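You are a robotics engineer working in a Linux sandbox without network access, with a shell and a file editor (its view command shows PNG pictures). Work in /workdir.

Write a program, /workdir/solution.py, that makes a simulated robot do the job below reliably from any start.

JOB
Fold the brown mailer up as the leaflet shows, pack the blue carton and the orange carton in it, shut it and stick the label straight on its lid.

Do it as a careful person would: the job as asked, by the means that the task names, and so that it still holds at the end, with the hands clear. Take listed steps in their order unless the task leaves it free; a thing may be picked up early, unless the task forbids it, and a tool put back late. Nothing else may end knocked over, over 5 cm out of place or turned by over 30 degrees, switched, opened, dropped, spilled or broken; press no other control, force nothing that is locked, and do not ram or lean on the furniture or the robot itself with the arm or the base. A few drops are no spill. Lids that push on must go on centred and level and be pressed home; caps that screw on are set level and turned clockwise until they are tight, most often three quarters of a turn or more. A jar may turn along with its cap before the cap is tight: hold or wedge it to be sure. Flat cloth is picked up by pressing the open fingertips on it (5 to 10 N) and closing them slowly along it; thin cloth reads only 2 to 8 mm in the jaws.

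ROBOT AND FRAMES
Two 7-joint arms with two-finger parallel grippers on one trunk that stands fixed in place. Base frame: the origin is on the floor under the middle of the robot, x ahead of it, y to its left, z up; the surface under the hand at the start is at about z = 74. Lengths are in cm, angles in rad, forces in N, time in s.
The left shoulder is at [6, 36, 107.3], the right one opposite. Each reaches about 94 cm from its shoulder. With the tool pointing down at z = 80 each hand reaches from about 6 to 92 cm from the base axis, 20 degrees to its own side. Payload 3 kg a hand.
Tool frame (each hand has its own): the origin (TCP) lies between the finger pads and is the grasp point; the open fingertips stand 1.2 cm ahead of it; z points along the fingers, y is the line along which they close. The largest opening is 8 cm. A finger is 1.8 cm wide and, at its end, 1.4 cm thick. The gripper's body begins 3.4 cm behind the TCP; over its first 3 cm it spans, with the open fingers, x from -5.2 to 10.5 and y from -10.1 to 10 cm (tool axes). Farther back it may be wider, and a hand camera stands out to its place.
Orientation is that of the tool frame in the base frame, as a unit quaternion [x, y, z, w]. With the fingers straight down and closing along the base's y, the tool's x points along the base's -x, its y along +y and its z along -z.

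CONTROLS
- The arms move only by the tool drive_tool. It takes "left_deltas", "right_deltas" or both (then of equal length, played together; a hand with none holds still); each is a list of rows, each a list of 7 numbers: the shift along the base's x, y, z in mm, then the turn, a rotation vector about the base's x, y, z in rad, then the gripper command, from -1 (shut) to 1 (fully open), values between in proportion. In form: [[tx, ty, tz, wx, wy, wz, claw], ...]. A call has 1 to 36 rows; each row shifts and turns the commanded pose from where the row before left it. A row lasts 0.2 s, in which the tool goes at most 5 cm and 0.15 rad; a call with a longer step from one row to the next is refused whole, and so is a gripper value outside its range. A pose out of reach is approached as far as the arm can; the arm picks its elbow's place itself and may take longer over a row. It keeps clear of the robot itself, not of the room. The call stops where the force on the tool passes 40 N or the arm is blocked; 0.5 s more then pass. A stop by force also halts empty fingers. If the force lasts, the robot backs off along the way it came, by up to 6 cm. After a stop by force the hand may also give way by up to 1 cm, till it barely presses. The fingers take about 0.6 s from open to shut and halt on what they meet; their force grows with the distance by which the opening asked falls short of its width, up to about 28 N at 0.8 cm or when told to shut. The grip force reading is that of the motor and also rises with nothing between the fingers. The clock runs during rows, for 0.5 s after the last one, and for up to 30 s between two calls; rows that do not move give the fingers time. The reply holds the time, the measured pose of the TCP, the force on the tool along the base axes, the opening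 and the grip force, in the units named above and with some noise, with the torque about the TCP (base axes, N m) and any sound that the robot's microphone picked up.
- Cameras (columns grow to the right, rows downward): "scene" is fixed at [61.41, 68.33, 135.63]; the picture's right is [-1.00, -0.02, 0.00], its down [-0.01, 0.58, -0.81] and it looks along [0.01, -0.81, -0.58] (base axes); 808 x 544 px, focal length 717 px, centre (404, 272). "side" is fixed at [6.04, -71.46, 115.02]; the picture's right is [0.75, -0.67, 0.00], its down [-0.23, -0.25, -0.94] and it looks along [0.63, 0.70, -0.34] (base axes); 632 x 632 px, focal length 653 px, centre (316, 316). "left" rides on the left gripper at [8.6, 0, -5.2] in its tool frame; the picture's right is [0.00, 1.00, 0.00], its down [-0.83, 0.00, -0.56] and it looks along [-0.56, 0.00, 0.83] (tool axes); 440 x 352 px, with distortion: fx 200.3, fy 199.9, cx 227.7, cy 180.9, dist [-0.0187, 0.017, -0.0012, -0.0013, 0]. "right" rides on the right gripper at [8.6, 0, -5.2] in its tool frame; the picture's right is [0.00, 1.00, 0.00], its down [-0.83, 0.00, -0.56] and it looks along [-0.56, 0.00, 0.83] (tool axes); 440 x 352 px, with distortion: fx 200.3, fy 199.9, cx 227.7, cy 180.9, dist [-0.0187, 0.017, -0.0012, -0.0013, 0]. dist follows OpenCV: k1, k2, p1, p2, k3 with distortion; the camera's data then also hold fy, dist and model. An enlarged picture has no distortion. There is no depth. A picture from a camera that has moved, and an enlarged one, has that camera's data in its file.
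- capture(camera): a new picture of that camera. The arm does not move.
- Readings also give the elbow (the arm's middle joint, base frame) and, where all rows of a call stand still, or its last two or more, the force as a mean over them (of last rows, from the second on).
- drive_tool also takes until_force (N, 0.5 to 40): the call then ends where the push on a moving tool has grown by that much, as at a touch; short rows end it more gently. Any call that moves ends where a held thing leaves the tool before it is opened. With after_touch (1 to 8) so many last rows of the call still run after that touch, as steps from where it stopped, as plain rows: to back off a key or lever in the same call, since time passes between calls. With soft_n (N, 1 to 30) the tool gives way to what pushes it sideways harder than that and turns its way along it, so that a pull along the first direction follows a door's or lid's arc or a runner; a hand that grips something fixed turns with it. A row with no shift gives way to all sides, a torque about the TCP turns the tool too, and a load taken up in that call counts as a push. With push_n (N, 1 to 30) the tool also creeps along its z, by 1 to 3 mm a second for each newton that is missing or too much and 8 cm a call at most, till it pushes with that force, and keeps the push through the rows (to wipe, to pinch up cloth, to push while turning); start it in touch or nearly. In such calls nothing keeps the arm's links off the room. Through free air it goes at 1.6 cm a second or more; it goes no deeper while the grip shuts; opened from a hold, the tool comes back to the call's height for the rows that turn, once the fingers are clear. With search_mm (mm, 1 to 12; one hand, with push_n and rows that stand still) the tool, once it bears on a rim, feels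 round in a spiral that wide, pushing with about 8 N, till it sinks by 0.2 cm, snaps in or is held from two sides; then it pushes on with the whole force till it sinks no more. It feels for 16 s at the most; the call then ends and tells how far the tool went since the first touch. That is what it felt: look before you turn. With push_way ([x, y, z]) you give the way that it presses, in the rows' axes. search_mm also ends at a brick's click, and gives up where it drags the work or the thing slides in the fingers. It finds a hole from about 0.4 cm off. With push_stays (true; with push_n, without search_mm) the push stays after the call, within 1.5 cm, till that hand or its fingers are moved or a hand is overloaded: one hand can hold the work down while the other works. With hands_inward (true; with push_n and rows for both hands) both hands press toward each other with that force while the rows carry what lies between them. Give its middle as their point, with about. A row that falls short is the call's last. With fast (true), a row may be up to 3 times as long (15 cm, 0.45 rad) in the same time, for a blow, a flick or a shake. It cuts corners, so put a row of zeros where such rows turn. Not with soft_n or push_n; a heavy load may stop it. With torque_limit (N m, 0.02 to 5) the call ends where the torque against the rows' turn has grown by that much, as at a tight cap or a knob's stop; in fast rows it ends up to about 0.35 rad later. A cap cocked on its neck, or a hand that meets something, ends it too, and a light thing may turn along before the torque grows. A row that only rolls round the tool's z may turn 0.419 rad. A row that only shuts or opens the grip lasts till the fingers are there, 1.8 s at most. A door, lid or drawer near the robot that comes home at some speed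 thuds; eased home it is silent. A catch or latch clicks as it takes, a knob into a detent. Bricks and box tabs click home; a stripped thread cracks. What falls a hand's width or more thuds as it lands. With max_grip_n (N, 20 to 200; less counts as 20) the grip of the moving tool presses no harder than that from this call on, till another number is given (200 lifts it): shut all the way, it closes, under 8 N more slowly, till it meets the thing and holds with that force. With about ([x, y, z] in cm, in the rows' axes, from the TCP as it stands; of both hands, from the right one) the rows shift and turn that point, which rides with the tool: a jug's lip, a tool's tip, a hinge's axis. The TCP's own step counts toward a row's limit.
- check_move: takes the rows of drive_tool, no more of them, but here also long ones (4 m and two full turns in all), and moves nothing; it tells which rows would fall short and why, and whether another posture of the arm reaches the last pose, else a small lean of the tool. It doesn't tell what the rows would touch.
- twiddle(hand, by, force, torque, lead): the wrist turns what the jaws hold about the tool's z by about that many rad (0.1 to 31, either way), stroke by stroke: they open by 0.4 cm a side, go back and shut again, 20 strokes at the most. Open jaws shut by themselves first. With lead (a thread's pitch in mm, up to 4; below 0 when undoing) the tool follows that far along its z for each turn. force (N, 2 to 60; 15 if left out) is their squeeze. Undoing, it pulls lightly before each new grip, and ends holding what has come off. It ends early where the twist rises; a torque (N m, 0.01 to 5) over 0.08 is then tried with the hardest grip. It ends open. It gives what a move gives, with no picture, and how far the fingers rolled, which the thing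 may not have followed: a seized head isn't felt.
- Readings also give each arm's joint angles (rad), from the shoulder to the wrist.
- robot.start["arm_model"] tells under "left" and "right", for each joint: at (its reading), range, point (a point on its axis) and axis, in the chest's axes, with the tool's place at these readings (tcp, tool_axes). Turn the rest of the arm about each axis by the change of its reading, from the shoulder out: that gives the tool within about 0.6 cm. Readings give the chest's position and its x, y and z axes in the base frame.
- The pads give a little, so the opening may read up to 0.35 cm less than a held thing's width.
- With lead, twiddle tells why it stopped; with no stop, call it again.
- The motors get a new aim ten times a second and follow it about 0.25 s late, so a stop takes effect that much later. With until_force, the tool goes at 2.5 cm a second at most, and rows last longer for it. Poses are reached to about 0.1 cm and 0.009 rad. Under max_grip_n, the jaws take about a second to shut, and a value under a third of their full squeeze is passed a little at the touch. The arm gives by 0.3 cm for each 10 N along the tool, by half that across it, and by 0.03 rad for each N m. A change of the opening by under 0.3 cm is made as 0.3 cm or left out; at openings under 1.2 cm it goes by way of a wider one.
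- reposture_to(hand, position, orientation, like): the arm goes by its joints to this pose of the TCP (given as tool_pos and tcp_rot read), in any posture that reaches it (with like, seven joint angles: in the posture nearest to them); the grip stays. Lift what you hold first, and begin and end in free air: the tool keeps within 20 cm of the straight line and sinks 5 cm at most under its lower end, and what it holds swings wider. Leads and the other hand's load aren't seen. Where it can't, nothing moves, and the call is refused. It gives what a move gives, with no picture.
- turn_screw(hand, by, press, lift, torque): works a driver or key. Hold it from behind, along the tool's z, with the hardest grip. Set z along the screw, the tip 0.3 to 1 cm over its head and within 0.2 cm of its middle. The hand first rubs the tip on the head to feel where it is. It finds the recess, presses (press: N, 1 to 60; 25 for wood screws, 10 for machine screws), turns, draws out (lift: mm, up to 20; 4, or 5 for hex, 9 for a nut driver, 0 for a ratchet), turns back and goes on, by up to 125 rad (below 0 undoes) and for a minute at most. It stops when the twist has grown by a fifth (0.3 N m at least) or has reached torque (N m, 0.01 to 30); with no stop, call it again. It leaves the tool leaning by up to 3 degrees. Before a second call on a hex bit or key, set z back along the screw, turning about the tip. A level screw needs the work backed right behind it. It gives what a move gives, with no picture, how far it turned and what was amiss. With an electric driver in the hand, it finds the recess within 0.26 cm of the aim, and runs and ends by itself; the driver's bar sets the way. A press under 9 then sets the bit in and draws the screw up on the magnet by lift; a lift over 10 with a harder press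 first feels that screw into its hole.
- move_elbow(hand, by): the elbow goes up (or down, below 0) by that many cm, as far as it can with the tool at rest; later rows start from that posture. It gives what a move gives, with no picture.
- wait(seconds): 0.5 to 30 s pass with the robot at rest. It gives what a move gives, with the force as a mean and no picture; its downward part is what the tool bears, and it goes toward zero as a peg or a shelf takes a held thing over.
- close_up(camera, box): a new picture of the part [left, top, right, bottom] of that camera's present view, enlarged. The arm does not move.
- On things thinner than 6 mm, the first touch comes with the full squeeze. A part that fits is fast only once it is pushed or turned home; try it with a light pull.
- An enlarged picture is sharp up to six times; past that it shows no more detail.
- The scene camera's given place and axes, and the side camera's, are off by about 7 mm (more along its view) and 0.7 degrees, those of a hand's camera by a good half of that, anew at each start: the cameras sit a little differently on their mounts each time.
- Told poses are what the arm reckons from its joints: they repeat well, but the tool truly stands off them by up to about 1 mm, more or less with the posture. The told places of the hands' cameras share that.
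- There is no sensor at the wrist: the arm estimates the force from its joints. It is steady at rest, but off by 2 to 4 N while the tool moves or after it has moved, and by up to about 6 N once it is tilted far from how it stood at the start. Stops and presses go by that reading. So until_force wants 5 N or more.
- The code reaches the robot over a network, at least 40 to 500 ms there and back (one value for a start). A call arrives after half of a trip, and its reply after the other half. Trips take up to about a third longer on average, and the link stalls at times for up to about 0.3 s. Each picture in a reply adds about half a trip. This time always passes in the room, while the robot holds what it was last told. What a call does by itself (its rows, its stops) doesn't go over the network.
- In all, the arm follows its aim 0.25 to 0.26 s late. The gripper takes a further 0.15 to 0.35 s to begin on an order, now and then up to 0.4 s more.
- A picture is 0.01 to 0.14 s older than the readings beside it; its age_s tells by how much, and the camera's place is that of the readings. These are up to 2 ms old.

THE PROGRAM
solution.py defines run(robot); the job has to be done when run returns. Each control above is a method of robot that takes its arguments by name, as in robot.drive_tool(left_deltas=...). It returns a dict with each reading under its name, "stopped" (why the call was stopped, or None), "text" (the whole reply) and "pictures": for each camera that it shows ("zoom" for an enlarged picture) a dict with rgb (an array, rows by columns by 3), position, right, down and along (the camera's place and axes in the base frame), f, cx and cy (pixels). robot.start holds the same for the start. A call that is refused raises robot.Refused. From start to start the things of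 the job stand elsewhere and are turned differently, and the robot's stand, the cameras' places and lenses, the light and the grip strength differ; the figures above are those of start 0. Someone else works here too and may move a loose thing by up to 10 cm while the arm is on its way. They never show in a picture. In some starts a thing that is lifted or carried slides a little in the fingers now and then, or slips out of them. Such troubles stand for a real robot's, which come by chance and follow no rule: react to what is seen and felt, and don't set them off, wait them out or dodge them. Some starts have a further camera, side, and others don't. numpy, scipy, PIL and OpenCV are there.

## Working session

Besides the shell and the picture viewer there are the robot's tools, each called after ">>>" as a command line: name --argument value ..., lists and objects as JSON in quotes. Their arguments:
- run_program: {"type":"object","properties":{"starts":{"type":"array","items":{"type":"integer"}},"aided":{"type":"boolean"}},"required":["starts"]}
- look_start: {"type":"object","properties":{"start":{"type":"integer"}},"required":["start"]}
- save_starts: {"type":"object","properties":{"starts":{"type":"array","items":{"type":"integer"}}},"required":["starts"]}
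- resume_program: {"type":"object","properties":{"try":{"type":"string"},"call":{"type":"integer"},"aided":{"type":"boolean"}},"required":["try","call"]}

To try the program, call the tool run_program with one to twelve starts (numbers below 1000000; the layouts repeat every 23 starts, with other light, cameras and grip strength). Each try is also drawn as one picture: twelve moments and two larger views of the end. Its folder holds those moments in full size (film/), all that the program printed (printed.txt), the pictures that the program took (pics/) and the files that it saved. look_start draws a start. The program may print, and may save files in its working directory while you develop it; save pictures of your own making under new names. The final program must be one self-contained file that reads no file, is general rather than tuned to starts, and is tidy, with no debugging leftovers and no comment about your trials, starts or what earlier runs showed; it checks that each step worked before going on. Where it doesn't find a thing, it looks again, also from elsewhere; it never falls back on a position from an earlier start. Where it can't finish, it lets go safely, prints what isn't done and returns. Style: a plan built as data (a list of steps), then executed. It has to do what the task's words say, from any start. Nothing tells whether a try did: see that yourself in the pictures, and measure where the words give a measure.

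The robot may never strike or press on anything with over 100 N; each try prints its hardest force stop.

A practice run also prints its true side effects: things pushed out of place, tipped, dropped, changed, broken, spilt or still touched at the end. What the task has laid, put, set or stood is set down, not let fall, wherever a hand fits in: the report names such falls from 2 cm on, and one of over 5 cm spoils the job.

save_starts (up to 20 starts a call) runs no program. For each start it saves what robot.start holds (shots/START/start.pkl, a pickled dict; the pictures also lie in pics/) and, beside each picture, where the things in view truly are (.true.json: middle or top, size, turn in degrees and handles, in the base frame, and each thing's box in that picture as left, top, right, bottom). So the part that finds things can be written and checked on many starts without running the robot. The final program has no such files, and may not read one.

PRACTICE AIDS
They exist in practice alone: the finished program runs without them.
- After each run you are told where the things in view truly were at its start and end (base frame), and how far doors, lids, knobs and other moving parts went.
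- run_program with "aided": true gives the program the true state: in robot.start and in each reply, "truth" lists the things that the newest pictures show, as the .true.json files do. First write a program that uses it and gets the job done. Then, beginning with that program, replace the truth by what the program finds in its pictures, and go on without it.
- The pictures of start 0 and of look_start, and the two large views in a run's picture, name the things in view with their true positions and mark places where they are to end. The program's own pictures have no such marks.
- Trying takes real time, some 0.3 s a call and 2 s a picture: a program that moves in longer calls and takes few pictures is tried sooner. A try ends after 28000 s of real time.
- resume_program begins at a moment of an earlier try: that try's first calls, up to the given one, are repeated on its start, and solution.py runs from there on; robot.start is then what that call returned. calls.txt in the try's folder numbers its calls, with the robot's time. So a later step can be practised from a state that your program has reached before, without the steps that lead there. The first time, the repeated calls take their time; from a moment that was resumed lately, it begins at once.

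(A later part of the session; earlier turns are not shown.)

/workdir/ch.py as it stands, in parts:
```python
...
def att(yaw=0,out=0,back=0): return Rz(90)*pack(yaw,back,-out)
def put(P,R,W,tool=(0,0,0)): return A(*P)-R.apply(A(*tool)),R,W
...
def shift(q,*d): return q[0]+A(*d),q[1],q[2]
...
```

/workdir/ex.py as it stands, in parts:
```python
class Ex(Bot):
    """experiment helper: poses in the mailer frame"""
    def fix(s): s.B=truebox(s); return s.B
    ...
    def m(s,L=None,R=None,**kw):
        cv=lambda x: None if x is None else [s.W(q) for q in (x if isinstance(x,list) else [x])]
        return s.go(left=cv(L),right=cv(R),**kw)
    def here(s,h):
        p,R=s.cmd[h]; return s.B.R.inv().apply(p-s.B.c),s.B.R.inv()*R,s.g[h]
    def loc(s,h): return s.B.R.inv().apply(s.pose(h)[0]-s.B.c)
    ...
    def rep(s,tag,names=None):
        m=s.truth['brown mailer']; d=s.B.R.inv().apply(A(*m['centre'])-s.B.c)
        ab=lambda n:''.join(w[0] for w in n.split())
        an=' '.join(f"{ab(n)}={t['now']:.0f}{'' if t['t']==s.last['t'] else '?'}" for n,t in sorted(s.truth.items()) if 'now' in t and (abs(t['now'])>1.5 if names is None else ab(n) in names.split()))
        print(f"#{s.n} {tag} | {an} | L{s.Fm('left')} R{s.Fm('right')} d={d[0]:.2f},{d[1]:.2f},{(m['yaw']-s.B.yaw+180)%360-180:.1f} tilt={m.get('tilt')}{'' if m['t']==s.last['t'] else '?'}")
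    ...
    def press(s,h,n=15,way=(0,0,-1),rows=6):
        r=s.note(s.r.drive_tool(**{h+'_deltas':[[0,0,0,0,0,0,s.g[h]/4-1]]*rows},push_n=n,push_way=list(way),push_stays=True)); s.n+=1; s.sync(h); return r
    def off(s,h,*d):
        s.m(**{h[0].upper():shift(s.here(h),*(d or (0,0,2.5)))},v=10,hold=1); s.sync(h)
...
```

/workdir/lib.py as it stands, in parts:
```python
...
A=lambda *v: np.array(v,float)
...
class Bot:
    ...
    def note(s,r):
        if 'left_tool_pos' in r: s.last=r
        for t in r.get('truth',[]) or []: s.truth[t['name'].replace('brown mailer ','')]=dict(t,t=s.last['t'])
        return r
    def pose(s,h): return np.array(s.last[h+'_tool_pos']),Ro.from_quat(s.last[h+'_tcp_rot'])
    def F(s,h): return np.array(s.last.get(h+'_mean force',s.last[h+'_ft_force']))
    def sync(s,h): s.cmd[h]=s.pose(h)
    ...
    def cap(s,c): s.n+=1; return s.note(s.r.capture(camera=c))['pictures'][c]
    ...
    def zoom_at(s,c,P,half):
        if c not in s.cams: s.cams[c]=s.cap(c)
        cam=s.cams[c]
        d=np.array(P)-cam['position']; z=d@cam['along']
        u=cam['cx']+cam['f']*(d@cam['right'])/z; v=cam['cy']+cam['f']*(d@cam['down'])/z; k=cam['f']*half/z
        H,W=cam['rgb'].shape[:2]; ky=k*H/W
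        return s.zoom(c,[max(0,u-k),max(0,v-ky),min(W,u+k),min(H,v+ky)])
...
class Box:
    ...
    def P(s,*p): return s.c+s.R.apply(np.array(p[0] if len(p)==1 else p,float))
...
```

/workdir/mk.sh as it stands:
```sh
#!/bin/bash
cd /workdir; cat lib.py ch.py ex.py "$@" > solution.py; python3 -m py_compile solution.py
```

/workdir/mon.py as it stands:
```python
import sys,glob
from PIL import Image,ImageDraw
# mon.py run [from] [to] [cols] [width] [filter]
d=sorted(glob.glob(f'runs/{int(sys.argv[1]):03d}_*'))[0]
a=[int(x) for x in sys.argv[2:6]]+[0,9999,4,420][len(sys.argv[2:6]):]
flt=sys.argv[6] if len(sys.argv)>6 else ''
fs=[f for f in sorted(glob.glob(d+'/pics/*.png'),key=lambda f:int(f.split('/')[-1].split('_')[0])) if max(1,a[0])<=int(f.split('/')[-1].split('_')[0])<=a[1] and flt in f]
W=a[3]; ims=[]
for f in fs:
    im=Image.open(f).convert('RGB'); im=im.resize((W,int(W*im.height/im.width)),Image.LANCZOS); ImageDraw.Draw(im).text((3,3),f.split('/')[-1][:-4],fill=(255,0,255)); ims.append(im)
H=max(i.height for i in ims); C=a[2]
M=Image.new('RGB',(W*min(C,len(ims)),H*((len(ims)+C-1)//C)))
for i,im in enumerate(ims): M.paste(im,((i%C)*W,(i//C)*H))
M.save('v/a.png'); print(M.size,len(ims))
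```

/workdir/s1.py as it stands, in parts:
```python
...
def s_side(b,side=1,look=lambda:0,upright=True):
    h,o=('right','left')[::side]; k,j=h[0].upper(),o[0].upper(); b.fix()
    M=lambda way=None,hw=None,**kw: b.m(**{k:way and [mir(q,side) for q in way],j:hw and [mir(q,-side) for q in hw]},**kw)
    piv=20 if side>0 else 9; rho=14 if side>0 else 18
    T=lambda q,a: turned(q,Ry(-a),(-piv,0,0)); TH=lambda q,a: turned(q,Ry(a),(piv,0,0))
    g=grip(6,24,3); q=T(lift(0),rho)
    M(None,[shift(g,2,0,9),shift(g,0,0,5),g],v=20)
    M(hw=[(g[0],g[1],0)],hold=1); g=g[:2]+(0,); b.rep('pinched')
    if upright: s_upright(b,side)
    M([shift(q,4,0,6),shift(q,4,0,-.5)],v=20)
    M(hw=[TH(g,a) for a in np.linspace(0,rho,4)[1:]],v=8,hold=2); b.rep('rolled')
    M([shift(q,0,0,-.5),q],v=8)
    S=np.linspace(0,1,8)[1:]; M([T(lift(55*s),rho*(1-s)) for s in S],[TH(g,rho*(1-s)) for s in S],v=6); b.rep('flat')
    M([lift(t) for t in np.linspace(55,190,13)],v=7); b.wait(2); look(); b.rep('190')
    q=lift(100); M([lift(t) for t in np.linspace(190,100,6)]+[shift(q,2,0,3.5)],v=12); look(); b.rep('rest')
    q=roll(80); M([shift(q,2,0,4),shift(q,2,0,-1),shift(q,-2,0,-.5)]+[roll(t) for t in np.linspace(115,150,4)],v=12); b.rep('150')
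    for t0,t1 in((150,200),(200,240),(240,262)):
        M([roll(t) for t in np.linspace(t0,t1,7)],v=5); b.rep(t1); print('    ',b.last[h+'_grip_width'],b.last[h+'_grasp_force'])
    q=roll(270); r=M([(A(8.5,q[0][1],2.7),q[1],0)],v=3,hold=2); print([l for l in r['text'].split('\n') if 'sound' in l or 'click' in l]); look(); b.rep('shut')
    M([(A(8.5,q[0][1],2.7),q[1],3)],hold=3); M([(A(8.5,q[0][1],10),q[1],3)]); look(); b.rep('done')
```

```bash
cd /workdir; sed -i 's/M(\[shift(q,2,0,4),shift(q,2,0,-1),shift(q,-2,0,-.5)\]/M([shift(q,4,0,4),shift(q,4,0,-1.2),shift(q,-2,0,-.5)]/' s1.py; cat > e20.py <<'E'
def run(robot):
    b=Ex(robot); b.cap('scene'); b.fix()
    s_side(b,1,lambda:b.zoom_at('scene',b.B.P(8,0,5),12))
E
./mk.sh s1.py e20.py
```

```text
(no output)
```

>>> resume_program --try "045_start2" --call 86 --aided true

```text
start 2: the program ran to its end; ended at 272 s after 24 calls; force stops 0; side effects: pk mailer front is still touched; picture: runs/048_start2/film.png
truly, at the start (base frame, cm): brown mailer middle [58.9, -1.4, 74.1], turned -84.0 degrees; blue carton middle [77.7, -18.1, 75.1], turned 65.0 degrees; brown mailer inside top [59.3, -1.3, 74.3], turned -84.0 degrees; orange carton middle [58.6, -36.2, 75.1], turned 85.0 degrees; label middle [63.8, 31.1, 81.5], turned -115.0 degrees; brown mailer right front ear middle [52.2, -13.0, 74.1], turned to -0.0 degrees (shut 90.0, open 0.0); brown mailer right inner wall middle [60.7, -18.7, 74.1], turned to 0.0 degrees (shut 90.0, open 0.0); brown mailer right wall top middle [60.4, -15.8, 74.1], turned to 0.0 degrees (shut 90.0, open 0.0); brown mailer right outer wall middle [60.1, -12.8, 74.1], turned to -0.0 degrees (shut 90.0, open 0.0); label feeder middle [67.9,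 29.1, 77.7], turned -115.0 degrees; brown mailer front wall middle [50.9, -2.2, 74.1], turned to 0.0 degrees (shut 90.0, open 0.0); brown mailer right back ear middle [67.9, -11.3, 74.1], turned to 0.0 degrees (shut 90.0, open 0.0); brown mailer left inner wall middle [57.0, 15.9, 74.1], turned to 0.0 degrees (shut 90.0, open 0.0); brown mailer back wall middle [66.9, -0.5, 74.1], turned to -0.0 degrees (shut 90.0, open 0.0); brown mailer left wall top middle [57.3, 13.0, 74.1], turned to 0.0 degrees (shut 90.0, open 0.0); brown mailer left back ear middle [65.6, 10.3, 74.1], turned to 0.0 degrees (shut 90.0, open 0.0)
truly, at the end (base frame, cm): brown mailer middle [49.4, -3.8, 74.3], turned -88.0 degrees; blue carton middle [77.7, -18.1, 75.1], turned 65.0 degrees; brown mailer inside top [49.8, -3.8, 74.5], turned -88.0 degrees; orange carton middle [58.6, -36.2, 75.1], turned 85.0 degrees; label middle [63.8, 31.1, 81.5], turned -115.0 degrees; brown mailer right inner wall middle [49.8, -13.4, 80.4], turned to 69.1 degrees (shut 90.0, open 0.0); brown mailer left front ear middle [45.9, 4.8, 76.8], turned to 84.4 degrees (shut 90.0, open 0.0); brown mailer right wall top middle [49.9, -15.8, 79.1], turned to 35.5 degrees (shut 90.0, open 0.0); brown mailer front wall middle [43.9, -4.0, 77.0], turned to 87.7 degrees (shut 90.0, open 0.0); brown mailer right front ear middle [46.6, -12.5, 77.1], turned to 86.9 degrees (shut 90.0, open 0.0); brown mailer right outer wall middle [49.8, -14.3, 76.7], turned to 51.8 degrees (shut 90.0, open 0.0); brown mailer right back ear middle [53.4, -12.4, 77.5], turned to 84.1 degrees (shut 90.0, open 0.0); brown mailer right lid wing middle [56.9, -12.9, 85.1], turned to 10.4 degrees (shut 90.0, open 0.0); brown mailer left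 outer wall middle [48.9, 7.7, 74.1], turned to 1.3 degrees (shut 90.0, open 0.0); brown mailer left back ear middle [52.7, 5.0, 77.1], turned to 85.2 degrees (shut 90.0, open 0.0); brown mailer left wall top middle [48.8, 10.6, 74.2], turned to 1.2 degrees (shut 90.0, open 0.0)
truly, parts that move: brown mailer right front ear turns from 90 (shut) to 0 (open) degrees: -0 at the start, -0 to 90.7 on the way, 86.9 at the end; brown mailer right inner wall turns from 90 (shut) to 0 (open) degrees: 0 at the start, 0 to 122.5 on the way, 69.1 at the end; brown mailer right wall top turns from 90 (shut) to 0 (open) degrees: 0 at the start, -0.4 to 65.5 on the way, 35.5 at the end; brown mailer right outer wall turns from 90 (shut) to 0 (open) degrees: -0 at the start, -0 to 90.6 on the way, 51.8 at the end; brown mailer front wall turns from 90 (shut) to 0 (open) degrees: 0 at the start, 0 to 88.9 on the way, 87.7 at the end; brown mailer right back ear turns from 90 (shut) to 0 (open) degrees: 0 at the start, 0 to 99 on the way, 84.1 at the end; brown mailer left inner wall turns from 90 (shut) to 0 (open) degrees: 0 at the start, 0 to 1.7 on the way, 1.7 at the end; brown mailer back wall turns from 90 (shut) to 0 (open) degrees: -0 at the start, -0 to 92.5 on the way, 80 at the end
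#3 pinched | bw=70 fw=88 lbe=85 lfe=84 rbe=84? rfe=86 rlw=10 | L[-0.4  0.1  0.5] R[-0.1 -0.6  0.9] d=-0.20,0.01,1.0 tilt=0
#6 upright | bw=77 fw=88 lbe=85 lfe=84 rbe=84? rfe=86 rlw=10 | L[-1.2  0.6 -1.1] R[-2.  -0.2  0.3] d=-0.20,0.01,0.0 tilt=0
#8 rolled | bw=77? fw=80 lbe=85 lfe=84 liw=2 low=4 lwt=2 rbe=84 rfe=86 rlw=10? | L[-1.   1.4  0.3] R[-0.8 -0.1  2.1] d=-0.60,0.02,0.0 tilt=16
#10 flat | bw=77? fw=87 lbe=85 lfe=84 liw=2? rbe=84 rfe=86 riw=6 rlw=10 row=47 rwt=7 | L[-0.6  1.   0.9] R[0.9 0.1 0.8] d=-0.10,0.10,1.0 tilt=1
#13 190 | bw=76 fw=88 lbe=85 lfe=84 liw=2? rbe=99 rfe=91 riw=39 rlw=10? row=91 rwt=66 | L[-2.1  1.3 -2.4] R[ 2.2 -1.1  6.2] d=-0.20,0.01,0.0 tilt=0
#15 rest | bw=76? fw=87 lbe=85 lfe=84 liw=2? rbe=84 rfe=87 riw=20 rlw=10 row=50 rwt=36 | L[-1.8  0.9 -0.2] R[-0.5  0.  -0.5] d=-0.10,0.00,0.0 tilt=0
#16 150 | bw=76? fw=88 lbe=85 lfe=84 liw=2? rbe=87 rfe=89 riw=24 rlw=10 row=82 rwt=47 | L[-1.1  0.5 -0.7] R[ 0.9 -0.8  2.6] d=-0.10,0.00,0.0 tilt=0
#17 200 | bw=76 fw=88 lbe=85 lfe=84 liw=2? rbe=96 rfe=89 riw=45 rlw=10 row=89 rwt=65 | L[-0.3  0.5 -0.7] R[ 0.2 -1.4  3.7] d=-0.10,0.00,0.0 tilt=0
     4.62 0.7
#18 240 | bw=76 fw=88 lbe=85 lfe=84 liw=2? rbe=89 rfe=89 riw=96 rlw=10 row=88 rwt=53 | L[ 1.   0.8 -2.1] R[-2.  -1.4  6.2] d=-0.10,0.00,0.0 tilt=0
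     2.92 1.1
#19 262 | bw=77 fw=88 lbe=85 lfe=84 liw=2? rbe=89 rfe=89 riw=112 rlw=10 row=89 rwt=50 | L[ 2.9  1.2 -2. ] R[-4.8 -3.  11.4] d=0.00,0.00,0.0 tilt=0
     1.97 9.6
[]
#21 shut | bw=79 fw=88 lbe=85 lfe=84 liw=2? rbe=90 rfe=90 riw=122 rlw=10 row=90 rwt=55 | L[ 2.7  1.2 -2. ] R[-2.8 -3.1 14.1] d=0.00,0.00,0.0 tilt=0
#24 done | bw=80? fw=88 lbe=85 lfe=84 liw=2? rbe=84 rfe=87 riw=69 rlw=10 row=52 rwt=36 | L[-1.   0.   1.4] R[-0.4 -1.8  0.3] d=-0.10,0.00,0.0 tilt=1
```

```bash
cd /workdir; tail -6 runs/048_start2/calls.txt; cat > e20.py <<'E'
def run(robot):
    b=Ex(robot); b.cap('scene'); b.fix(); b.g['left']=b.g['right']=0; print(b.loc('right'),b.last['right_grip_width'])
    for n in(15,22,30):
        r=b.press('right',n,rows=10); b.rep(n); print(b.loc('right'),b.last['right_grip_width'],r['text'][-200:] if r['stopped'] else '',[k for k in r if not k.startswith(('left','right','chest'))])
    b.m(R=(None,None,1.5),hold=2); b.rep('eased')
    for n in(20,30):
        r=b.press('right',n,rows=10); b.rep(n); print(b.loc('right'),b.last['right_grip_width'],[k for k in r if not k.startswith(('left','right','chest'))])
    b.m(R=(None,None,0),hold=2); b.rep('shut')
    b.m(R=(None,None,3),hold=3); b.off('right',0,0,8); b.zoom_at('scene',b.B.P(8,0,5),10); b.rep('done')
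E
./mk.sh s1.py e20.py
```

```text
105 263.9 s drive_tool
106 266.3 s drive_tool
107 266.6 s close_up
108 269.7 s drive_tool
109 271.1 s drive_tool
110 271.4 s close_up
```

>>> resume_program --try "048_start2" --call 107 --aided true

```text
start 2: the program ran to its end; ended at 291 s after 12 calls; force stops 0; side effects: pk mailer front is still touched; picture: runs/049_start2/film.png
truly, at the start (base frame, cm): brown mailer middle [58.9, -1.4, 74.1], turned -84.0 degrees; blue carton middle [77.7, -18.1, 75.1], turned 65.0 degrees; brown mailer inside top [59.3, -1.3, 74.3], turned -84.0 degrees; orange carton middle [58.6, -36.2, 75.1], turned 85.0 degrees; label middle [63.8, 31.1, 81.5], turned -115.0 degrees; brown mailer right front ear middle [52.2, -13.0, 74.1], turned to -0.0 degrees (shut 90.0, open 0.0); brown mailer right inner wall middle [60.7, -18.7, 74.1], turned to 0.0 degrees (shut 90.0, open 0.0); brown mailer right wall top middle [60.4, -15.8, 74.1], turned to 0.0 degrees (shut 90.0, open 0.0); brown mailer right outer wall middle [60.1, -12.8, 74.1], turned to -0.0 degrees (shut 90.0, open 0.0); label feeder middle [67.9, 29.1, 77.7], turned -115.0 degrees; brown mailer front wall middle [50.9, -2.2, 74.1], turned to 0.0 degrees (shut 90.0, open 0.0); brown mailer right back ear middle [67.9, -11.3, 74.1], turned to 0.0 degrees (shut 90.0, open 0.0); brown mailer left inner wall middle [57.0, 15.9, 74.1], turned to 0.0 degrees (shut 90.0, open 0.0); brown mailer back wall middle [66.9, -0.5, 74.1], turned to -0.0 degrees (shut 90.0, open 0.0); brown mailer left wall top middle [57.3, 13.0, 74.1], turned to 0.0 degrees (shut 90.0, open 0.0); brown mailer left back ear middle [65.6, 10.3, 74.1], turned to 0.0 degrees (shut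 90.0, open 0.0)
truly, at the end (base frame, cm): brown mailer middle [49.4, -3.7, 74.2], turned -88.0 degrees; blue carton middle [77.7, -18.1, 75.1], turned 65.0 degrees; brown mailer inside top [49.8, -3.7, 74.3], turned -88.0 degrees; orange carton middle [58.6, -36.2, 75.1], turned 85.0 degrees; label middle [63.8, 31.1, 81.5], turned -115.0 degrees; brown mailer right wall top middle [49.8, -12.3, 79.6], turned to 70.5 degrees (shut 90.0, open 0.0); brown mailer left front ear middle [45.9, 4.8, 76.8], turned to 84.4 degrees (shut 90.0, open 0.0); brown mailer front wall middle [43.9, -4.0, 76.8], turned to 87.5 degrees (shut 90.0, open 0.0); brown mailer right inner wall middle [49.7, -11.9, 77.1], turned to 108.3 degrees (shut 90.0, open 0.0); brown mailer right outer wall middle [49.8, -12.6, 76.8], turned to 89.8 degrees (shut 90.0, open 0.0); brown mailer right front ear middle [46.6, -12.4, 76.8], turned to 89.5 degrees (shut 90.0, open 0.0); brown mailer right lid wing middle [56.2, -13.1, 84.8], turned to 10.4 degrees (shut 90.0, open 0.0); brown mailer right back ear middle [53.1, -12.1, 77.0], turned to 89.5 degrees (shut 90.0, open 0.0); brown mailer left outer wall middle [48.9, 7.7, 74.2], turned to 0.8 degrees (shut 90.0, open 0.0); brown mailer left back ear middle [52.5, 5.1, 77.0], turned to 85.2 degrees (shut 90.0, open 0.0); brown mailer left wall top middle [48.8, 10.7, 74.3], turned to 1.3 degrees (shut 90.0, open 0.0)
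truly, parts that move: brown mailer right front ear turns from 90 (shut) to 0 (open) degrees: -0 at the start, -0 to 90.7 on the way, 89.5 at the end; brown mailer right inner wall turns from 90 (shut) to 0 (open) degrees: 0 at the start, 0 to 122.5 on the way, 108.3 at the end; brown mailer right wall top turns from 90 (shut) to 0 (open) degrees: 0 at the start, -0.4 to 72 on the way, 70.5 at the end; brown mailer right outer wall turns from 90 (shut) to 0 (open) degrees: -0 at the start, -0 to 90.6 on the way, 89.8 at the end; brown mailer front wall turns from 90 (shut) to 0 (open) degrees: 0 at the start, 0 to 88.9 on the way, 87.5 at the end; brown mailer right back ear turns from 90 (shut) to 0 (open) degrees: 0 at the start, 0 to 99 on the way, 89.5 at the end; brown mailer left inner wall turns from 90 (shut) to 0 (open) degrees: 0 at the start, 0 to 1.7 on the way, 1.7 at the end; brown mailer back wall turns from 90 (shut) to 0 (open) degrees: -0 at the start, -0 to 92.5 on the way, 82.5 at the end
[ 8.51 -0.34  3.21] 0.95
#2 15 | bw=80 fw=88 lbe=85 lfe=84 rbe=90 rfe=90 riw=120 rlw=10 row=90 rwt=59 | L[ 2.4  1.3 -1.9] R[-1.3 -2.7 15. ] d=0.00,0.00,0.0 tilt=0
[ 8.53 -0.33  3.16] 0.88  ['stopped', 'text', 't', 'truth', 'pictures']
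#3 22 | bw=81 fw=88 lbe=85 lfe=84 rbe=90 rfe=90 riw=119 rlw=10 row=90 rwt=61 | L[ 2.2  1.5 -1.9] R[ 0.2 -3.4 19.9] d=0.00,0.00,0.0 tilt=0
[ 8.53 -0.28  2.71] 0.9  ['stopped', 'text', 't', 'truth', 'pictures']
#4 30 | bw=82 fw=88 lbe=85 lfe=84 rbe=90 rfe=90 riw=116 rlw=10 row=90 rwt=64 | L[ 2.1  1.8 -1.9] R[ 2.3 -5.4 28.8] d=0.00,0.00,0.0 tilt=0
[ 8.51 -0.24  2.49] 0.9  ['stopped', 'text', 't', 'truth', 'pictures']
#5 eased | bw=82 fw=88 lbe=85 lfe=84 rbe=90 rfe=90 riw=106 rlw=10 row=90 rwt=70 | L[ 1.8  1.6 -2.2] R[ 1.8 -5.  28.8] d=0.00,0.00,0.0 tilt=0
#6 20 | bw=82 fw=88 lbe=85 lfe=84 rbe=90 rfe=90 riw=106 rlw=10 row=90 rwt=70 | L[ 1.6  1.4 -2.2] R[-0.1 -4.3 20.3] d=0.00,0.00,0.0 tilt=0
[ 8.46 -0.23  2.42] 1.55 ['stopped', 'text', 't', 'truth', 'pictures']
#7 30 | bw=82 fw=88 lbe=85 lfe=84 rbe=90 rfe=90 riw=106 rlw=10 row=90 rwt=70 | L[ 1.6  1.7 -2.6] R[ 1.5 -5.3 29.3] d=0.00,0.00,0.0 tilt=0
[ 8.45 -0.21  2.41] 1.53 ['stopped', 'text', 't', 'truth', 'pictures']
#8 shut | bw=82 fw=88 lbe=85 lfe=84 rbe=90 rfe=90 riw=108 rlw=10 row=90 rwt=72 | L[ 1.8  2.  -2.1] R[ 1.9 -5.1 29.7] d=0.00,0.00,0.0 tilt=0
#12 done | bw=82? fw=88 lbe=85 lfe=84 rbe=90 rfe=90 riw=108 rlw=10 row=90 rwt=70 | L[-1.3  0.  -0.4] R[ 0.4 -1.  -0.2] d=-0.10,0.00,0.0 tilt=0
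```

```bash
cd /workdir
python3 - <<'E'
s=open('lib.py').read()
s=s.replace("""        if 'left_tool_pos' in r: s.last=r
""","""        if 'left_tool_pos' in r: s.last=r
        for l in r.get('text','').split('\\n'):
            if any(w in l for w in('sound','click','thud','heard','crack')): print('   SOUND',l,[k for k in r if not k.startswith(('left','right','chest'))])
""")
open('lib.py','w').write(s)
E
cat > e20.py <<'E'
def run(robot):
    b=Ex(robot); b.cap('scene'); b.fix(); b.g['left']=b.g['right']=0
    b.m(R=(None,None,1.5),hold=2); b.rep('eased')
    r=b.press('right',28,rows=15); b.rep('28'); print(b.loc('right'))
    b.m(L=(None,None,3),hold=3); b.rep('L open')
    q=put((-8.55,0,3.6),att(-90,-20,0),1.6,(0,0,1.2))
    b.m(L=[shift(b.here('left'),-2,0,4),shift(q,-1,0,4),shift(q,0,0,2)],v=12); b.m(L=shift(q,0,0,-1),v=1.5,until_force=7,quiet=True); b.cap('scene'); b.rep('ears'); print(b.loc('left'),b.loc('right'))
    r=b.press('right',28,rows=15); b.rep('28'); print(b.loc('right'))
    b.m(R=(None,None,0),hold=2); b.rep('shut')
    b.m(R=(None,None,3),hold=3); b.off('right',0,0,8); b.rep('off'); b.off('left',0,0,8); b.m(R=(A(24,-1,18),att(0,20),8)); b.zoom_at('scene',b.B.P(8,0,5),10); b.rep('done')
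E
./mk.sh s1.py e20.py
```

```text
(no output)
```

>>> resume_program --try "048_start2" --call 107 --aided true

```text
start 2: the program ran to its end; ended at 295 s after 15 calls; force stops 1, the hardest at 40 N; side effects: none; picture: runs/050_start2/film.png
truly, at the start (base frame, cm): brown mailer middle [58.9, -1.4, 74.1], turned -84.0 degrees; blue carton middle [77.7, -18.1, 75.1], turned 65.0 degrees; brown mailer inside top [59.3, -1.3, 74.3], turned -84.0 degrees; orange carton middle [58.6, -36.2, 75.1], turned 85.0 degrees; label middle [63.8, 31.1, 81.5], turned -115.0 degrees; brown mailer right front ear middle [52.2, -13.0, 74.1], turned to -0.0 degrees (shut 90.0, open 0.0); brown mailer right inner wall middle [60.7, -18.7, 74.1], turned to 0.0 degrees (shut 90.0, open 0.0); brown mailer right wall top middle [60.4, -15.8, 74.1], turned to 0.0 degrees (shut 90.0, open 0.0); brown mailer right outer wall middle [60.1, -12.8, 74.1], turned to -0.0 degrees (shut 90.0, open 0.0); label feeder middle [67.9, 29.1, 77.7], turned -115.0 degrees; brown mailer front wall middle [50.9, -2.2, 74.1], turned to 0.0 degrees (shut 90.0, open 0.0); brown mailer right back ear middle [67.9, -11.3, 74.1], turned to 0.0 degrees (shut 90.0, open 0.0); brown mailer left inner wall middle [57.0, 15.9, 74.1], turned to 0.0 degrees (shut 90.0, open 0.0); brown mailer back wall middle [66.9, -0.5, 74.1], turned to -0.0 degrees (shut 90.0, open 0.0); brown mailer left wall top middle [57.3, 13.0, 74.1], turned to 0.0 degrees (shut 90.0, open 0.0); brown mailer left back ear middle [65.6, 10.3, 74.1], turned to 0.0 degrees (shut 90.0, open 0.0)
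truly, at the end (base frame, cm): brown mailer middle [49.9, -4.7, 74.1], turned -87.0 degrees; blue carton middle [77.7, -18.1, 75.1], turned 65.0 degrees; brown mailer inside top [50.3, -4.7, 74.3], turned -87.0 degrees; orange carton middle [58.6, -36.2, 75.1], turned 85.0 degrees; label middle [63.8, 31.1, 81.5], turned -115.0 degrees; brown mailer left lid wing middle [59.2, 5.3, 83.8], turned to -3.0 degrees (shut 90.0, open 0.0); brown mailer left front ear middle [46.1, 4.0, 76.9], turned to 80.3 degrees (shut 90.0, open 0.0); brown mailer left back ear middle [53.4, 4.1, 77.3], turned to 85.8 degrees (shut 90.0, open 0.0); brown mailer left outer wall middle [49.4, 6.8, 74.2], turned to 0.5 degrees (shut 90.0, open 0.0); brown mailer left wall top middle [49.2, 9.8, 74.2], turned to 1.1 degrees (shut 90.0, open 0.0); brown mailer lid middle [59.5, -4.3, 83.7], turned to -12.1 degrees (shut 90.0, open 0.0); brown mailer left inner wall middle [49.1, 12.7, 74.3], turned to 1.2 degrees (shut 90.0, open 0.0); brown mailer front wall middle [44.2, -5.0, 76.8], turned to 83.8 degrees (shut 90.0, open 0.0); brown mailer back wall middle [56.1, -4.4, 76.7], turned to 72.3 degrees (shut 90.0, open 0.0); brown mailer tuck flap middle [63.3, -4.1, 90.3], turned to 0.0 degrees (shut 90.0, open 0.0); brown mailer right wall top middle [50.4, -16.8, 78.7], turned to 40.4 degrees (shut 90.0, open 0.0)
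truly, parts that move: brown mailer right front ear turns from 90 (shut) to 0 (open) degrees: -0 at the start, -0 to 89.9 on the way, 86.9 at the end; brown mailer right inner wall turns from 90 (shut) to 0 (open) degrees: 0 at the start, 0 to 122.4 on the way, 69.9 at the end; brown mailer right wall top turns from 90 (shut) to 0 (open) degrees: 0 at the start, 0 to 70.8 on the way, 40.4 at the end; brown mailer right outer wall turns from 90 (shut) to 0 (open) degrees: -0 at the start, -0 to 90.5 on the way, 52 at the end; brown mailer front wall turns from 90 (shut) to 0 (open) degrees: 0 at the start, 0 to 87.7 on the way, 83.8 at the end; brown mailer right back ear turns from 90 (shut) to 0 (open) degrees: 0 at the start, 0 to 90.1 on the way, 84.1 at the end; brown mailer left inner wall turns from 90 (shut) to 0 (open) degrees: 0 at the start, 0 to 1.3 on the way, 1.2 at the end; brown mailer back wall turns from 90 (shut) to 0 (open) degrees: -0 at the start, -0 to 82.4 on the way, 72.3 at the end
#2 eased | bw=80 fw=88 lbe=85 lfe=84 rbe=90 rfe=90 riw=120 rlw=10 row=90 rwt=53 | L[ 0.7  0.6 -0.6] R[-2.2 -0.5  1.7] d=0.00,0.00,0.0 tilt=0
#3 28 | bw=82 fw=88 lbe=85 lfe=84 rbe=90 rfe=90 riw=104 rlw=10 row=90 rwt=70 | L[ 0.2  1.6 -1.9] R[ 0.8 -8.3 24.2] d=0.00,0.00,0.0 tilt=0
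[ 8.33 -0.32  2.41]
#4 L open | bw=82 fw=86 lbe=85 lfe=84 rbe=90 rfe=90 riw=104 rlw=10 row=90 rwt=70 | L[-1.   1.4 -0.2] R[  0.1 -10.5  27.6] d=0.00,0.00,0.0 tilt=0
#7 ears | bw=82? fw=85 lbe=85 lfe=84 llw=-13 rbe=90 rfe=90 riw=104 rlw=10? row=90 rwt=71 | L[-2.  -1.5  1.9] R[  0.5 -10.   28.1] d=0.00,0.00,0.0 tilt=0
[-9.06 -0.05  6.07] [ 8.33 -0.3   2.41]
#8 28 | bw=82? fw=85 lbe=85 lfe=84 llw=-13? rbe=90 rfe=90 riw=103 rlw=10? row=90 rwt=71 | L[-2.4 -0.5  2.8] R[-0.8 -8.7 27.6] d=0.00,0.00,0.0 tilt=0
[ 8.34 -0.3   2.41]
  STOP 285.3 stopped in row 1 (right hand): the force on the tool passed its limit at 40 N (the readings are from after the stop); the commanded pose is now the measured one []
#9 shut | bw=82? fw=84 lbe=85 lfe=85 llw=-12 rbe=90 rfe=90 riw=110 rlw=10? row=90 rwt=70 | L[-2.3 -0.3  2.7] R[-0.2 -9.4 29.4] d=-0.10,0.10,0.0 tilt=0
#11 off | bw=82? fw=84? lbe=86 lfe=80 llw=-12? rbe=84 rfe=87 riw=70 rlw=10 row=52 rwt=40 | L[-0.6 -0.3  0.2] R[ 0.6 -0.9  0.1] d=0.92,0.47,1.0 tilt=0
#15 done | bw=72 fw=84 lbe=86 lfe=80 llw=-3 l=-12 rbe=84? rfe=87? riw=70? rlw=10? row=52? rwt=40 | L[-1.2  0.7  0. ] R[-0.6 -0.3  1.1] d=0.92,0.47,1.0 tilt=0
```

```bash
cd /workdir; cat > e20.py <<'E'
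def run(robot):
    b=Ex(robot); b.cap('scene'); b.fix(); b.g['left']=b.g['right']=0
    b.m(R=(None,None,1.5),hold=2); b.rep('eased')
    b.m(L=(None,None,3),hold=3); b.rep('L open')
    q=put((-10,10,12.3),att(-90,-26,0),0,(0,0,1.2))
    b.m(L=[shift(b.here('left'),-2,0,5),shift(q,-6,-14,0),shift(q,-6,0,0),q],v=18); b.m(L=shift(q,0,-4.8,0),v=5); b.cap('scene'); b.rep('lid'); print(b.loc('left'),b.loc('right'))
    for n in(10,18,26): r=b.press('right',n,rows=10); b.rep(n); print(b.loc('right'))
    b.off('right',0,0,.5); b.m(R=(None,None,0),hold=2); b.rep('shut')
    b.m(R=(None,None,3),hold=3); b.off('right',0,0,8); b.rep('off'); b.off('left',-5,3,0); b.m(R=(A(24,-1,18),att(0,20),8)); b.zoom_at('scene',b.B.P(8,0,5),10); b.rep('done')
E
./mk.sh s1.py e20.py
```

```text
(no output)
```

>>> resume_program --try "048_start2" --call 107 --aided true

```text
start 2: the program ran to its end; ended at 299 s after 17 calls; force stops 0; side effects: none; picture: runs/051_start2/film.png
truly, at the start (base frame, cm): brown mailer middle [58.9, -1.4, 74.1], turned -84.0 degrees; blue carton middle [77.7, -18.1, 75.1], turned 65.0 degrees; brown mailer inside top [59.3, -1.3, 74.3], turned -84.0 degrees; orange carton middle [58.6, -36.2, 75.1], turned 85.0 degrees; label middle [63.8, 31.1, 81.5], turned -115.0 degrees; brown mailer right front ear middle [52.2, -13.0, 74.1], turned to -0.0 degrees (shut 90.0, open 0.0); brown mailer right inner wall middle [60.7, -18.7, 74.1], turned to 0.0 degrees (shut 90.0, open 0.0); brown mailer right wall top middle [60.4, -15.8, 74.1], turned to 0.0 degrees (shut 90.0, open 0.0); brown mailer right outer wall middle [60.1, -12.8, 74.1], turned to -0.0 degrees (shut 90.0, open 0.0); label feeder middle [67.9, 29.1, 77.7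], turned -115.0 degrees; brown mailer front wall middle [50.9, -2.2, 74.1], turned to 0.0 degrees (shut 90.0, open 0.0); brown mailer right back ear middle [67.9, -11.3, 74.1], turned to 0.0 degrees (shut 90.0, open 0.0); brown mailer left inner wall middle [57.0, 15.9, 74.1], turned to 0.0 degrees (shut 90.0, open 0.0); brown mailer back wall middle [66.9, -0.5, 74.1], turned to -0.0 degrees (shut 90.0, open 0.0); brown mailer left wall top middle [57.3, 13.0, 74.1], turned to 0.0 degrees (shut 90.0, open 0.0); brown mailer left back ear middle [65.6, 10.3, 74.1], turned to 0.0 degrees (shut 90.0, open 0.0)
truly, at the end (base frame, cm): brown mailer middle [48.9, -6.6, 79.4], turned -86.0 degrees; blue carton middle [77.7, -18.1, 75.1], turned 65.0 degrees; brown mailer inside top [49.2, -6.6, 79.0], turned -86.0 degrees; orange carton middle [58.6, -36.2, 75.1], turned 85.0 degrees; label middle [63.8, 31.1, 81.5], turned -115.0 degrees; brown mailer left inner wall middle [48.1, 10.8, 79.4], turned to 1.2 degrees (shut 90.0, open 0.0); brown mailer left wall top middle [48.1, 7.8, 79.4], turned to 1.2 degrees (shut 90.0, open 0.0); brown mailer left front ear middle [50.0, 2.2, 83.3], turned to 84.2 degrees (shut 90.0, open 0.0); brown mailer left outer wall middle [48.2, 4.9, 79.4], turned to 1.1 degrees (shut 90.0, open 0.0); brown mailer right wall top middle [53.8, -18.7, 80.6], turned to 40.6 degrees (shut 90.0, open 0.0); brown mailer left back ear middle [52.4, 2.3, 76.5], turned to 85.1 degrees (shut 90.0, open 0.0); brown mailer right front ear middle [51.1, -15.1, 83.3], turned to 86.9 degrees (shut 90.0, open 0.0); brown mailer left lid wing middle [60.4, 3.7, 74.2], turned to 1.4 degrees (shut 90.0, open 0.0); brown mailer right outer wall middle [51.5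, -17.1, 79.9], turned to 47.8 degrees (shut 90.0, open 0.0); brown mailer right inner wall middle [54.9, -16.3, 80.9], turned to 69.6 degrees (shut 90.0, open 0.0); brown mailer front wall middle [49.8, -6.6, 85.5], turned to 84.7 degrees (shut 90.0, open 0.0)
truly, parts that move: brown mailer right front ear turns from 90 (shut) to 0 (open) degrees: -0 at the start, -0 to 89.9 on the way, 86.9 at the end; brown mailer right inner wall turns from 90 (shut) to 0 (open) degrees: 0 at the start, 0 to 122.4 on the way, 69.6 at the end; brown mailer right wall top turns from 90 (shut) to 0 (open) degrees: 0 at the start, 0 to 73.6 on the way, 40.6 at the end; brown mailer right outer wall turns from 90 (shut) to 0 (open) degrees: -0 at the start, -0 to 90.5 on the way, 47.8 at the end; brown mailer front wall turns from 90 (shut) to 0 (open) degrees: 0 at the start, 0 to 87.7 on the way, 84.7 at the end; brown mailer right back ear turns from 90 (shut) to 0 (open) degrees: 0 at the start, 0 to 90.1 on the way, 88.8 at the end; brown mailer left inner wall turns from 90 (shut) to 0 (open) degrees: 0 at the start, 0 to 1.2 on the way, 1.2 at the end; brown mailer back wall turns from 90 (shut) to 0 (open) degrees: -0 at the start, -0 to 90.9 on the way, 84.1 at the end
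#2 eased | bw=80 fw=88 lbe=85 lfe=84 rbe=90 rfe=90 riw=120 rlw=10 row=90 rwt=53 | L[ 0.7  0.6 -0.6] R[-2.2 -0.5  1.7] d=0.00,0.00,0.0 tilt=0
#3 L open | bw=80 fw=86 lbe=85 lfe=84 rbe=90 rfe=90 riw=118 rlw=10 row=90 rwt=52 | L[-0.4  0.6 -0.1] R[-0.6 -0.7  1.5] d=0.30,-0.01,0.0 tilt=0
#6 lid | bw=90 fw=86 lbe=85 lfe=84? llw=2 l=2 rbe=90 rfe=90 riw=117 rlw=6 row=90 rwt=54 | L[-1.6  1.4  0.7] R[ 1.2 -0.5  0.6] d=0.28,-0.61,4.0 tilt=0
[-10.57   5.23  13.46] [ 8.53 -0.4   3.17]
#7 10 | bw=90 fw=85 lbe=85 lfe=84? llw=2 l=2 rbe=90 rfe=89 riw=109 rlw=7 row=90 rwt=63 | L[-1.5  1.4  0.2] R[ 2.3 -3.1  7.5] d=0.28,-0.61,4.0 tilt=0
[ 8.52 -0.34  2.51]
#8 18 | bw=91 fw=85 lbe=85 lfe=84? llw=2 l=2 rbe=89 rfe=89 riw=99 rlw=7 row=89 rwt=74 | L[-1.5  1.4  0. ] R[ 3.  -6.1 16.8] d=0.28,-0.61,4.0 tilt=0
[ 8.47 -0.32  2.38]
#9 26 | bw=91 fw=85 lbe=85 lfe=84? llw=2 l=2 rbe=89 rfe=89 riw=99 rlw=7 row=89 rwt=74 | L[-1.5  1.4  0.1] R[ 4.3 -8.9 25.5] d=0.28,-0.61,4.0 tilt=0
[ 8.47 -0.32  2.38]
#11 shut | bw=91 fw=85 lbe=85 lfe=84? llw=2 l=2 rbe=90 rfe=89 riw=101 rlw=7 row=89 rwt=72 | L[-1.4  0.8 -1. ] R[ 4.2 -4.3 16.8] d=0.28,-0.61,4.0 tilt=0
#13 off | bw=91 fw=85 lbe=85 lfe=84? l=2 rbe=89 rfe=89 riw=98 rlw=7 row=87 rwt=53 | L[-1.2  1.1  0.5] R[ 0.6 -1.1  0.1] d=1.56,-1.06,8.0 tilt=14
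#17 done | bw=84? fw=85 lbe=85 lfe=84 rbe=89? rfe=87 riw=70 rlw=7? row=48 rwt=41 | L[-1.1  1.   0. ] R[-0.1 -0.9  0.8] d=2.78,-0.60,2.0 tilt=74
```

```bash
cd /workdir; ls runs/049_start2/pics/*.png; python3 mon.py 49 1 999 1 900 zoom
```

```text
runs/049_start2/pics/142_zoom.png
runs/049_start2/pics/143_scene.png
runs/049_start2/pics/154_scene.png
runs/049_start2/pics/155_zoom.png
(900, 1210) 2
```

View /workdir/v/a.png

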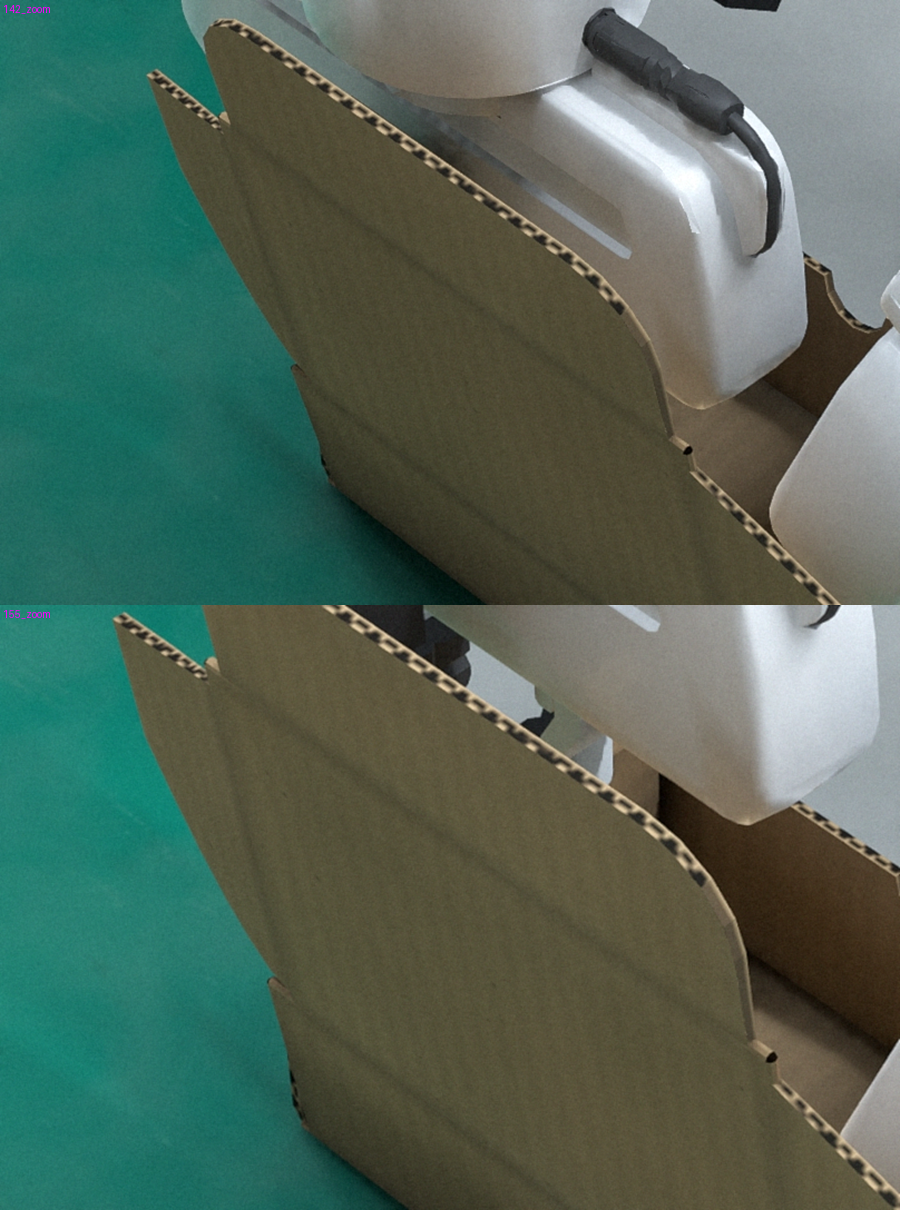

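```bash
cd /workdir; cat > e20.py <<'E'
def run(robot):
    b=Ex(robot); b.cap('scene'); b.fix(); b.g['left']=b.g['right']=0
    b.m(L=(None,None,3),hold=3); b.rep('L open')
    q=put((-10,10,12.3),att(-90,-26,0),0,(0,0,1.2))
    b.m(L=[shift(b.here('left'),-2,0,5),shift(q,-6,-14,0),shift(q,-6,0,0),q],v=18); b.m(L=shift(q,0,-4.8,0),v=5); b.cap('scene'); b.rep('lid'); print(b.loc('left'),b.loc('right'))
    for n in(18,24,30): r=b.press('right',n,rows=10); b.rep(n); print(b.loc('right'),b.last['right_grip_width'])
    b.m(R=(None,None,.7),hold=2); b.rep('light');  print(b.last['right_grasp_force'])
    for n in(25,): r=b.press('right',n,rows=10); b.rep(n); print(b.loc('right'),b.last['right_grip_width'])
    b.off('right',0,0,.5); b.m(R=(None,None,0),hold=2); b.rep('shut')
    b.m(R=(None,None,7),hold=3); b.rep('open'); b.off('left',-5,3,0); b.off('right',0,0,8); b.rep('off'); b.cap('right'); b.rep('done')
E
./mk.sh s1.py e20.py
```

```text
(no output)
```

>>> resume_program --try "048_start2" --call 107 --aided true

```text
start 2: the program ran to its end; ended at 298 s after 16 calls; force stops 0; side effects: pk mailer flap is still touched; picture: runs/052_start2/film.png
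truly, at the start (base frame, cm): brown mailer middle [58.9, -1.4, 74.1], turned -84.0 degrees; blue carton middle [77.7, -18.1, 75.1], turned 65.0 degrees; brown mailer inside top [59.3, -1.3, 74.3], turned -84.0 degrees; orange carton middle [58.6, -36.2, 75.1], turned 85.0 degrees; label middle [63.8, 31.1, 81.5], turned -115.0 degrees; brown mailer right front ear middle [52.2, -13.0, 74.1], turned to -0.0 degrees (shut 90.0, open 0.0); brown mailer right inner wall middle [60.7, -18.7, 74.1], turned to 0.0 degrees (shut 90.0, open 0.0); brown mailer right wall top middle [60.4, -15.8, 74.1], turned to 0.0 degrees (shut 90.0, open 0.0); brown mailer right outer wall middle [60.1, -12.8, 74.1], turned to -0.0 degrees (shut 90.0, open 0.0); label feeder middle [67.9, 29.1, 77.7], turned -115.0 degrees; brown mailer front wall middle [50.9, -2.2, 74.1], turned to 0.0 degrees (shut 90.0, open 0.0); brown mailer right back ear middle [67.9, -11.3, 74.1], turned to 0.0 degrees (shut 90.0, open 0.0); brown mailer left inner wall middle [57.0, 15.9, 74.1], turned to 0.0 degrees (shut 90.0, open 0.0); brown mailer back wall middle [66.9, -0.5, 74.1], turned to -0.0 degrees (shut 90.0, open 0.0); brown mailer left wall top middle [57.3, 13.0, 74.1], turned to 0.0 degrees (shut 90.0, open 0.0); brown mailer left back ear middle [65.6, 10.3, 74.1], turned to 0.0 degrees (shut 90.0, open 0.0)
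truly, at the end (base frame, cm): brown mailer middle [49.0, -4.0, 74.2], turned -84.0 degrees; blue carton middle [77.7, -18.1, 75.1], turned 65.0 degrees; brown mailer inside top [49.4, -3.9, 74.3], turned -84.0 degrees; orange carton middle [58.6, -36.2, 75.1], turned 85.0 degrees; label middle [63.8, 31.1, 81.5], turned -115.0 degrees; brown mailer right wall top middle [49.9, -12.5, 79.5], turned to 79.6 degrees (shut 90.0, open 0.0); brown mailer right lid wing middle [55.0, -13.0, 84.8], turned to 6.8 degrees (shut 90.0, open 0.0); brown mailer right inner wall middle [49.9, -12.1, 77.0], turned to 99.5 degrees (shut 90.0, open 0.0); brown mailer right outer wall middle [50.0, -12.8, 76.8], turned to 89.5 degrees (shut 90.0, open 0.0); brown mailer right front ear middle [46.8, -12.8, 76.8], turned to 89.5 degrees (shut 90.0, open 0.0); brown mailer left lid wing middle [53.0, 6.1, 84.8], turned to 1.5 degrees (shut 90.0, open 0.0); brown mailer right back ear middle [53.0, -12.1, 76.7], turned to 89.5 degrees (shut 90.0, open 0.0); brown mailer lid middle [54.1, -3.4, 84.7], turned to 5.7 degrees (shut 90.0, open 0.0); brown mailer front wall middle [43.5, -4.6, 76.8], turned to 87.9 degrees (shut 90.0, open 0.0); brown mailer back wall middle [54.4, -3.4, 76.8], turned to 88.4 degrees (shut 90.0, open 0.0); brown mailer tuck flap middle [53.7, -3.5, 92.2], turned to -1.2 degrees (shut 90.0, open 0.0)
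truly, parts that move: brown mailer right front ear turns from 90 (shut) to 0 (open) degrees: -0 at the start, -0 to 89.9 on the way, 89.5 at the end; brown mailer right inner wall turns from 90 (shut) to 0 (open) degrees: 0 at the start, 0 to 122.4 on the way, 99.5 at the end; brown mailer right wall top turns from 90 (shut) to 0 (open) degrees: 0 at the start, 0 to 81 on the way, 79.6 at the end; brown mailer right outer wall turns from 90 (shut) to 0 (open) degrees: -0 at the start, -0 to 90.5 on the way, 89.5 at the end; brown mailer front wall turns from 90 (shut) to 0 (open) degrees: 0 at the start, 0 to 87.9 on the way, 87.9 at the end; brown mailer right back ear turns from 90 (shut) to 0 (open) degrees: 0 at the start, 0 to 90.1 on the way, 89.5 at the end; brown mailer left inner wall turns from 90 (shut) to 0 (open) degrees: 0 at the start, 0 to 0 on the way, 0 at the end; brown mailer back wall turns from 90 (shut) to 0 (open) degrees: -0 at the start, -0 to 88.4 on the way, 88.4 at the end
#2 L open | bw=80 fw=88 lbe=85 lfe=84 rbe=90 rfe=90 riw=121 rlw=10 row=90 rwt=58 | L[-0.1  1.4 -0.8] R[-0.7 -1.9 13. ] d=0.00,0.00,0.0 tilt=0
#5 lid | bw=81 fw=88 lbe=85 lfe=84? llw=14 l=18 rbe=90 rfe=90 riw=119 rlw=8 row=90 rwt=60 | L[-3.8  5.   1.2] R[-2.1 -0.4 10. ] d=-0.11,-0.30,2.0 tilt=1
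[-10.74   5.27  13.5 ] [ 8.48 -0.37  3.13]
#6 18 | bw=86 fw=88 lbe=85 lfe=84? llw=8 l=12 rbe=90 rfe=90 riw=117 rlw=3 row=90 rwt=63 | L[-4.5  3.8  1.2] R[-0.5 -3.4 17.6] d=-0.01,-0.40,2.0 tilt=0
[ 8.48 -0.36  3.09] 0.94
#7 24 | bw=87 fw=88 lbe=85 lfe=84? llw=7 l=11 rbe=90 rfe=90 riw=116 rlw=2 row=90 rwt=64 | L[-3.5  3.1  0.3] R[-0.2 -5.1 21.6] d=-0.01,-0.40,2.0 tilt=0
[ 8.5  -0.31  2.56] 0.94
#8 30 | bw=87 fw=88 lbe=85 lfe=84? llw=7 l=10 rbe=90 rfe=90 riw=107 rlw=2 row=90 rwt=73 | L[-2.9  3.   0.4] R[-0.2 -7.6 29. ] d=-0.01,-0.40,2.0 tilt=0
[ 8.5  -0.3   2.39] 0.95
   SOUND heard: click, click ['stopped', 'text', 't', 'heard', 'truth', 'pictures']
#9 light | bw=88 fw=88 lbe=85 lfe=84? llw=7 l=10 rbe=90 rfe=90 riw=100 rlw=2 row=90 rwt=81 | L[-2.7  3.   0.6] R[-0.5 -6.9 27.7] d=-0.01,-0.40,2.0 tilt=0
8.2
#10 25 | bw=88 fw=88 lbe=85 lfe=84? llw=6 l=9 rbe=90 rfe=90 riw=100 rlw=2 row=90 rwt=81 | L[-2.9  2.8  0.5] R[ 0.3 -4.7 25. ] d=-0.01,-0.40,2.0 tilt=0
[ 8.52 -0.28  2.31] 0.99
#12 shut | bw=88 fw=88 lbe=85 lfe=84? llw=4 l=9 rbe=90 rfe=90 riw=100 rlw=3 row=90 rwt=81 | L[-0.7  2.5 -0.3] R[ 0.9 -2.2 14.8] d=-0.01,-0.40,3.0 tilt=0
#13 open | bw=88 fw=88 lbe=85 lfe=84? llw=2 l=7 rbe=90 rfe=90 riw=100 rlw=7 row=90 rwt=80 | L[-0.3  1.4 -0.1] R[-0.2 -1.3  1.7] d=0.08,-0.60,3.0 tilt=0
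#15 off | bw=88 fw=88 lbe=85? lfe=84? l=6 rbe=90 rfe=90 riw=100 rlw=7 row=90 rwt=80 | L[-1.   0.8 -1.1] R[ 1.3 -1.2 -0.5] d=0.19,-0.41,4.0 tilt=0
#16 done | bw=88 fw=88 lbe=85? lfe=84? l=6 rbe=90 rfe=90 riw=100 rlw=7 row=90 rwt=80 | L[-1.   0.8 -1.1] R[ 1.3 -1.2 -0.5] d=0.19,-0.41,4.0 tilt=0
```

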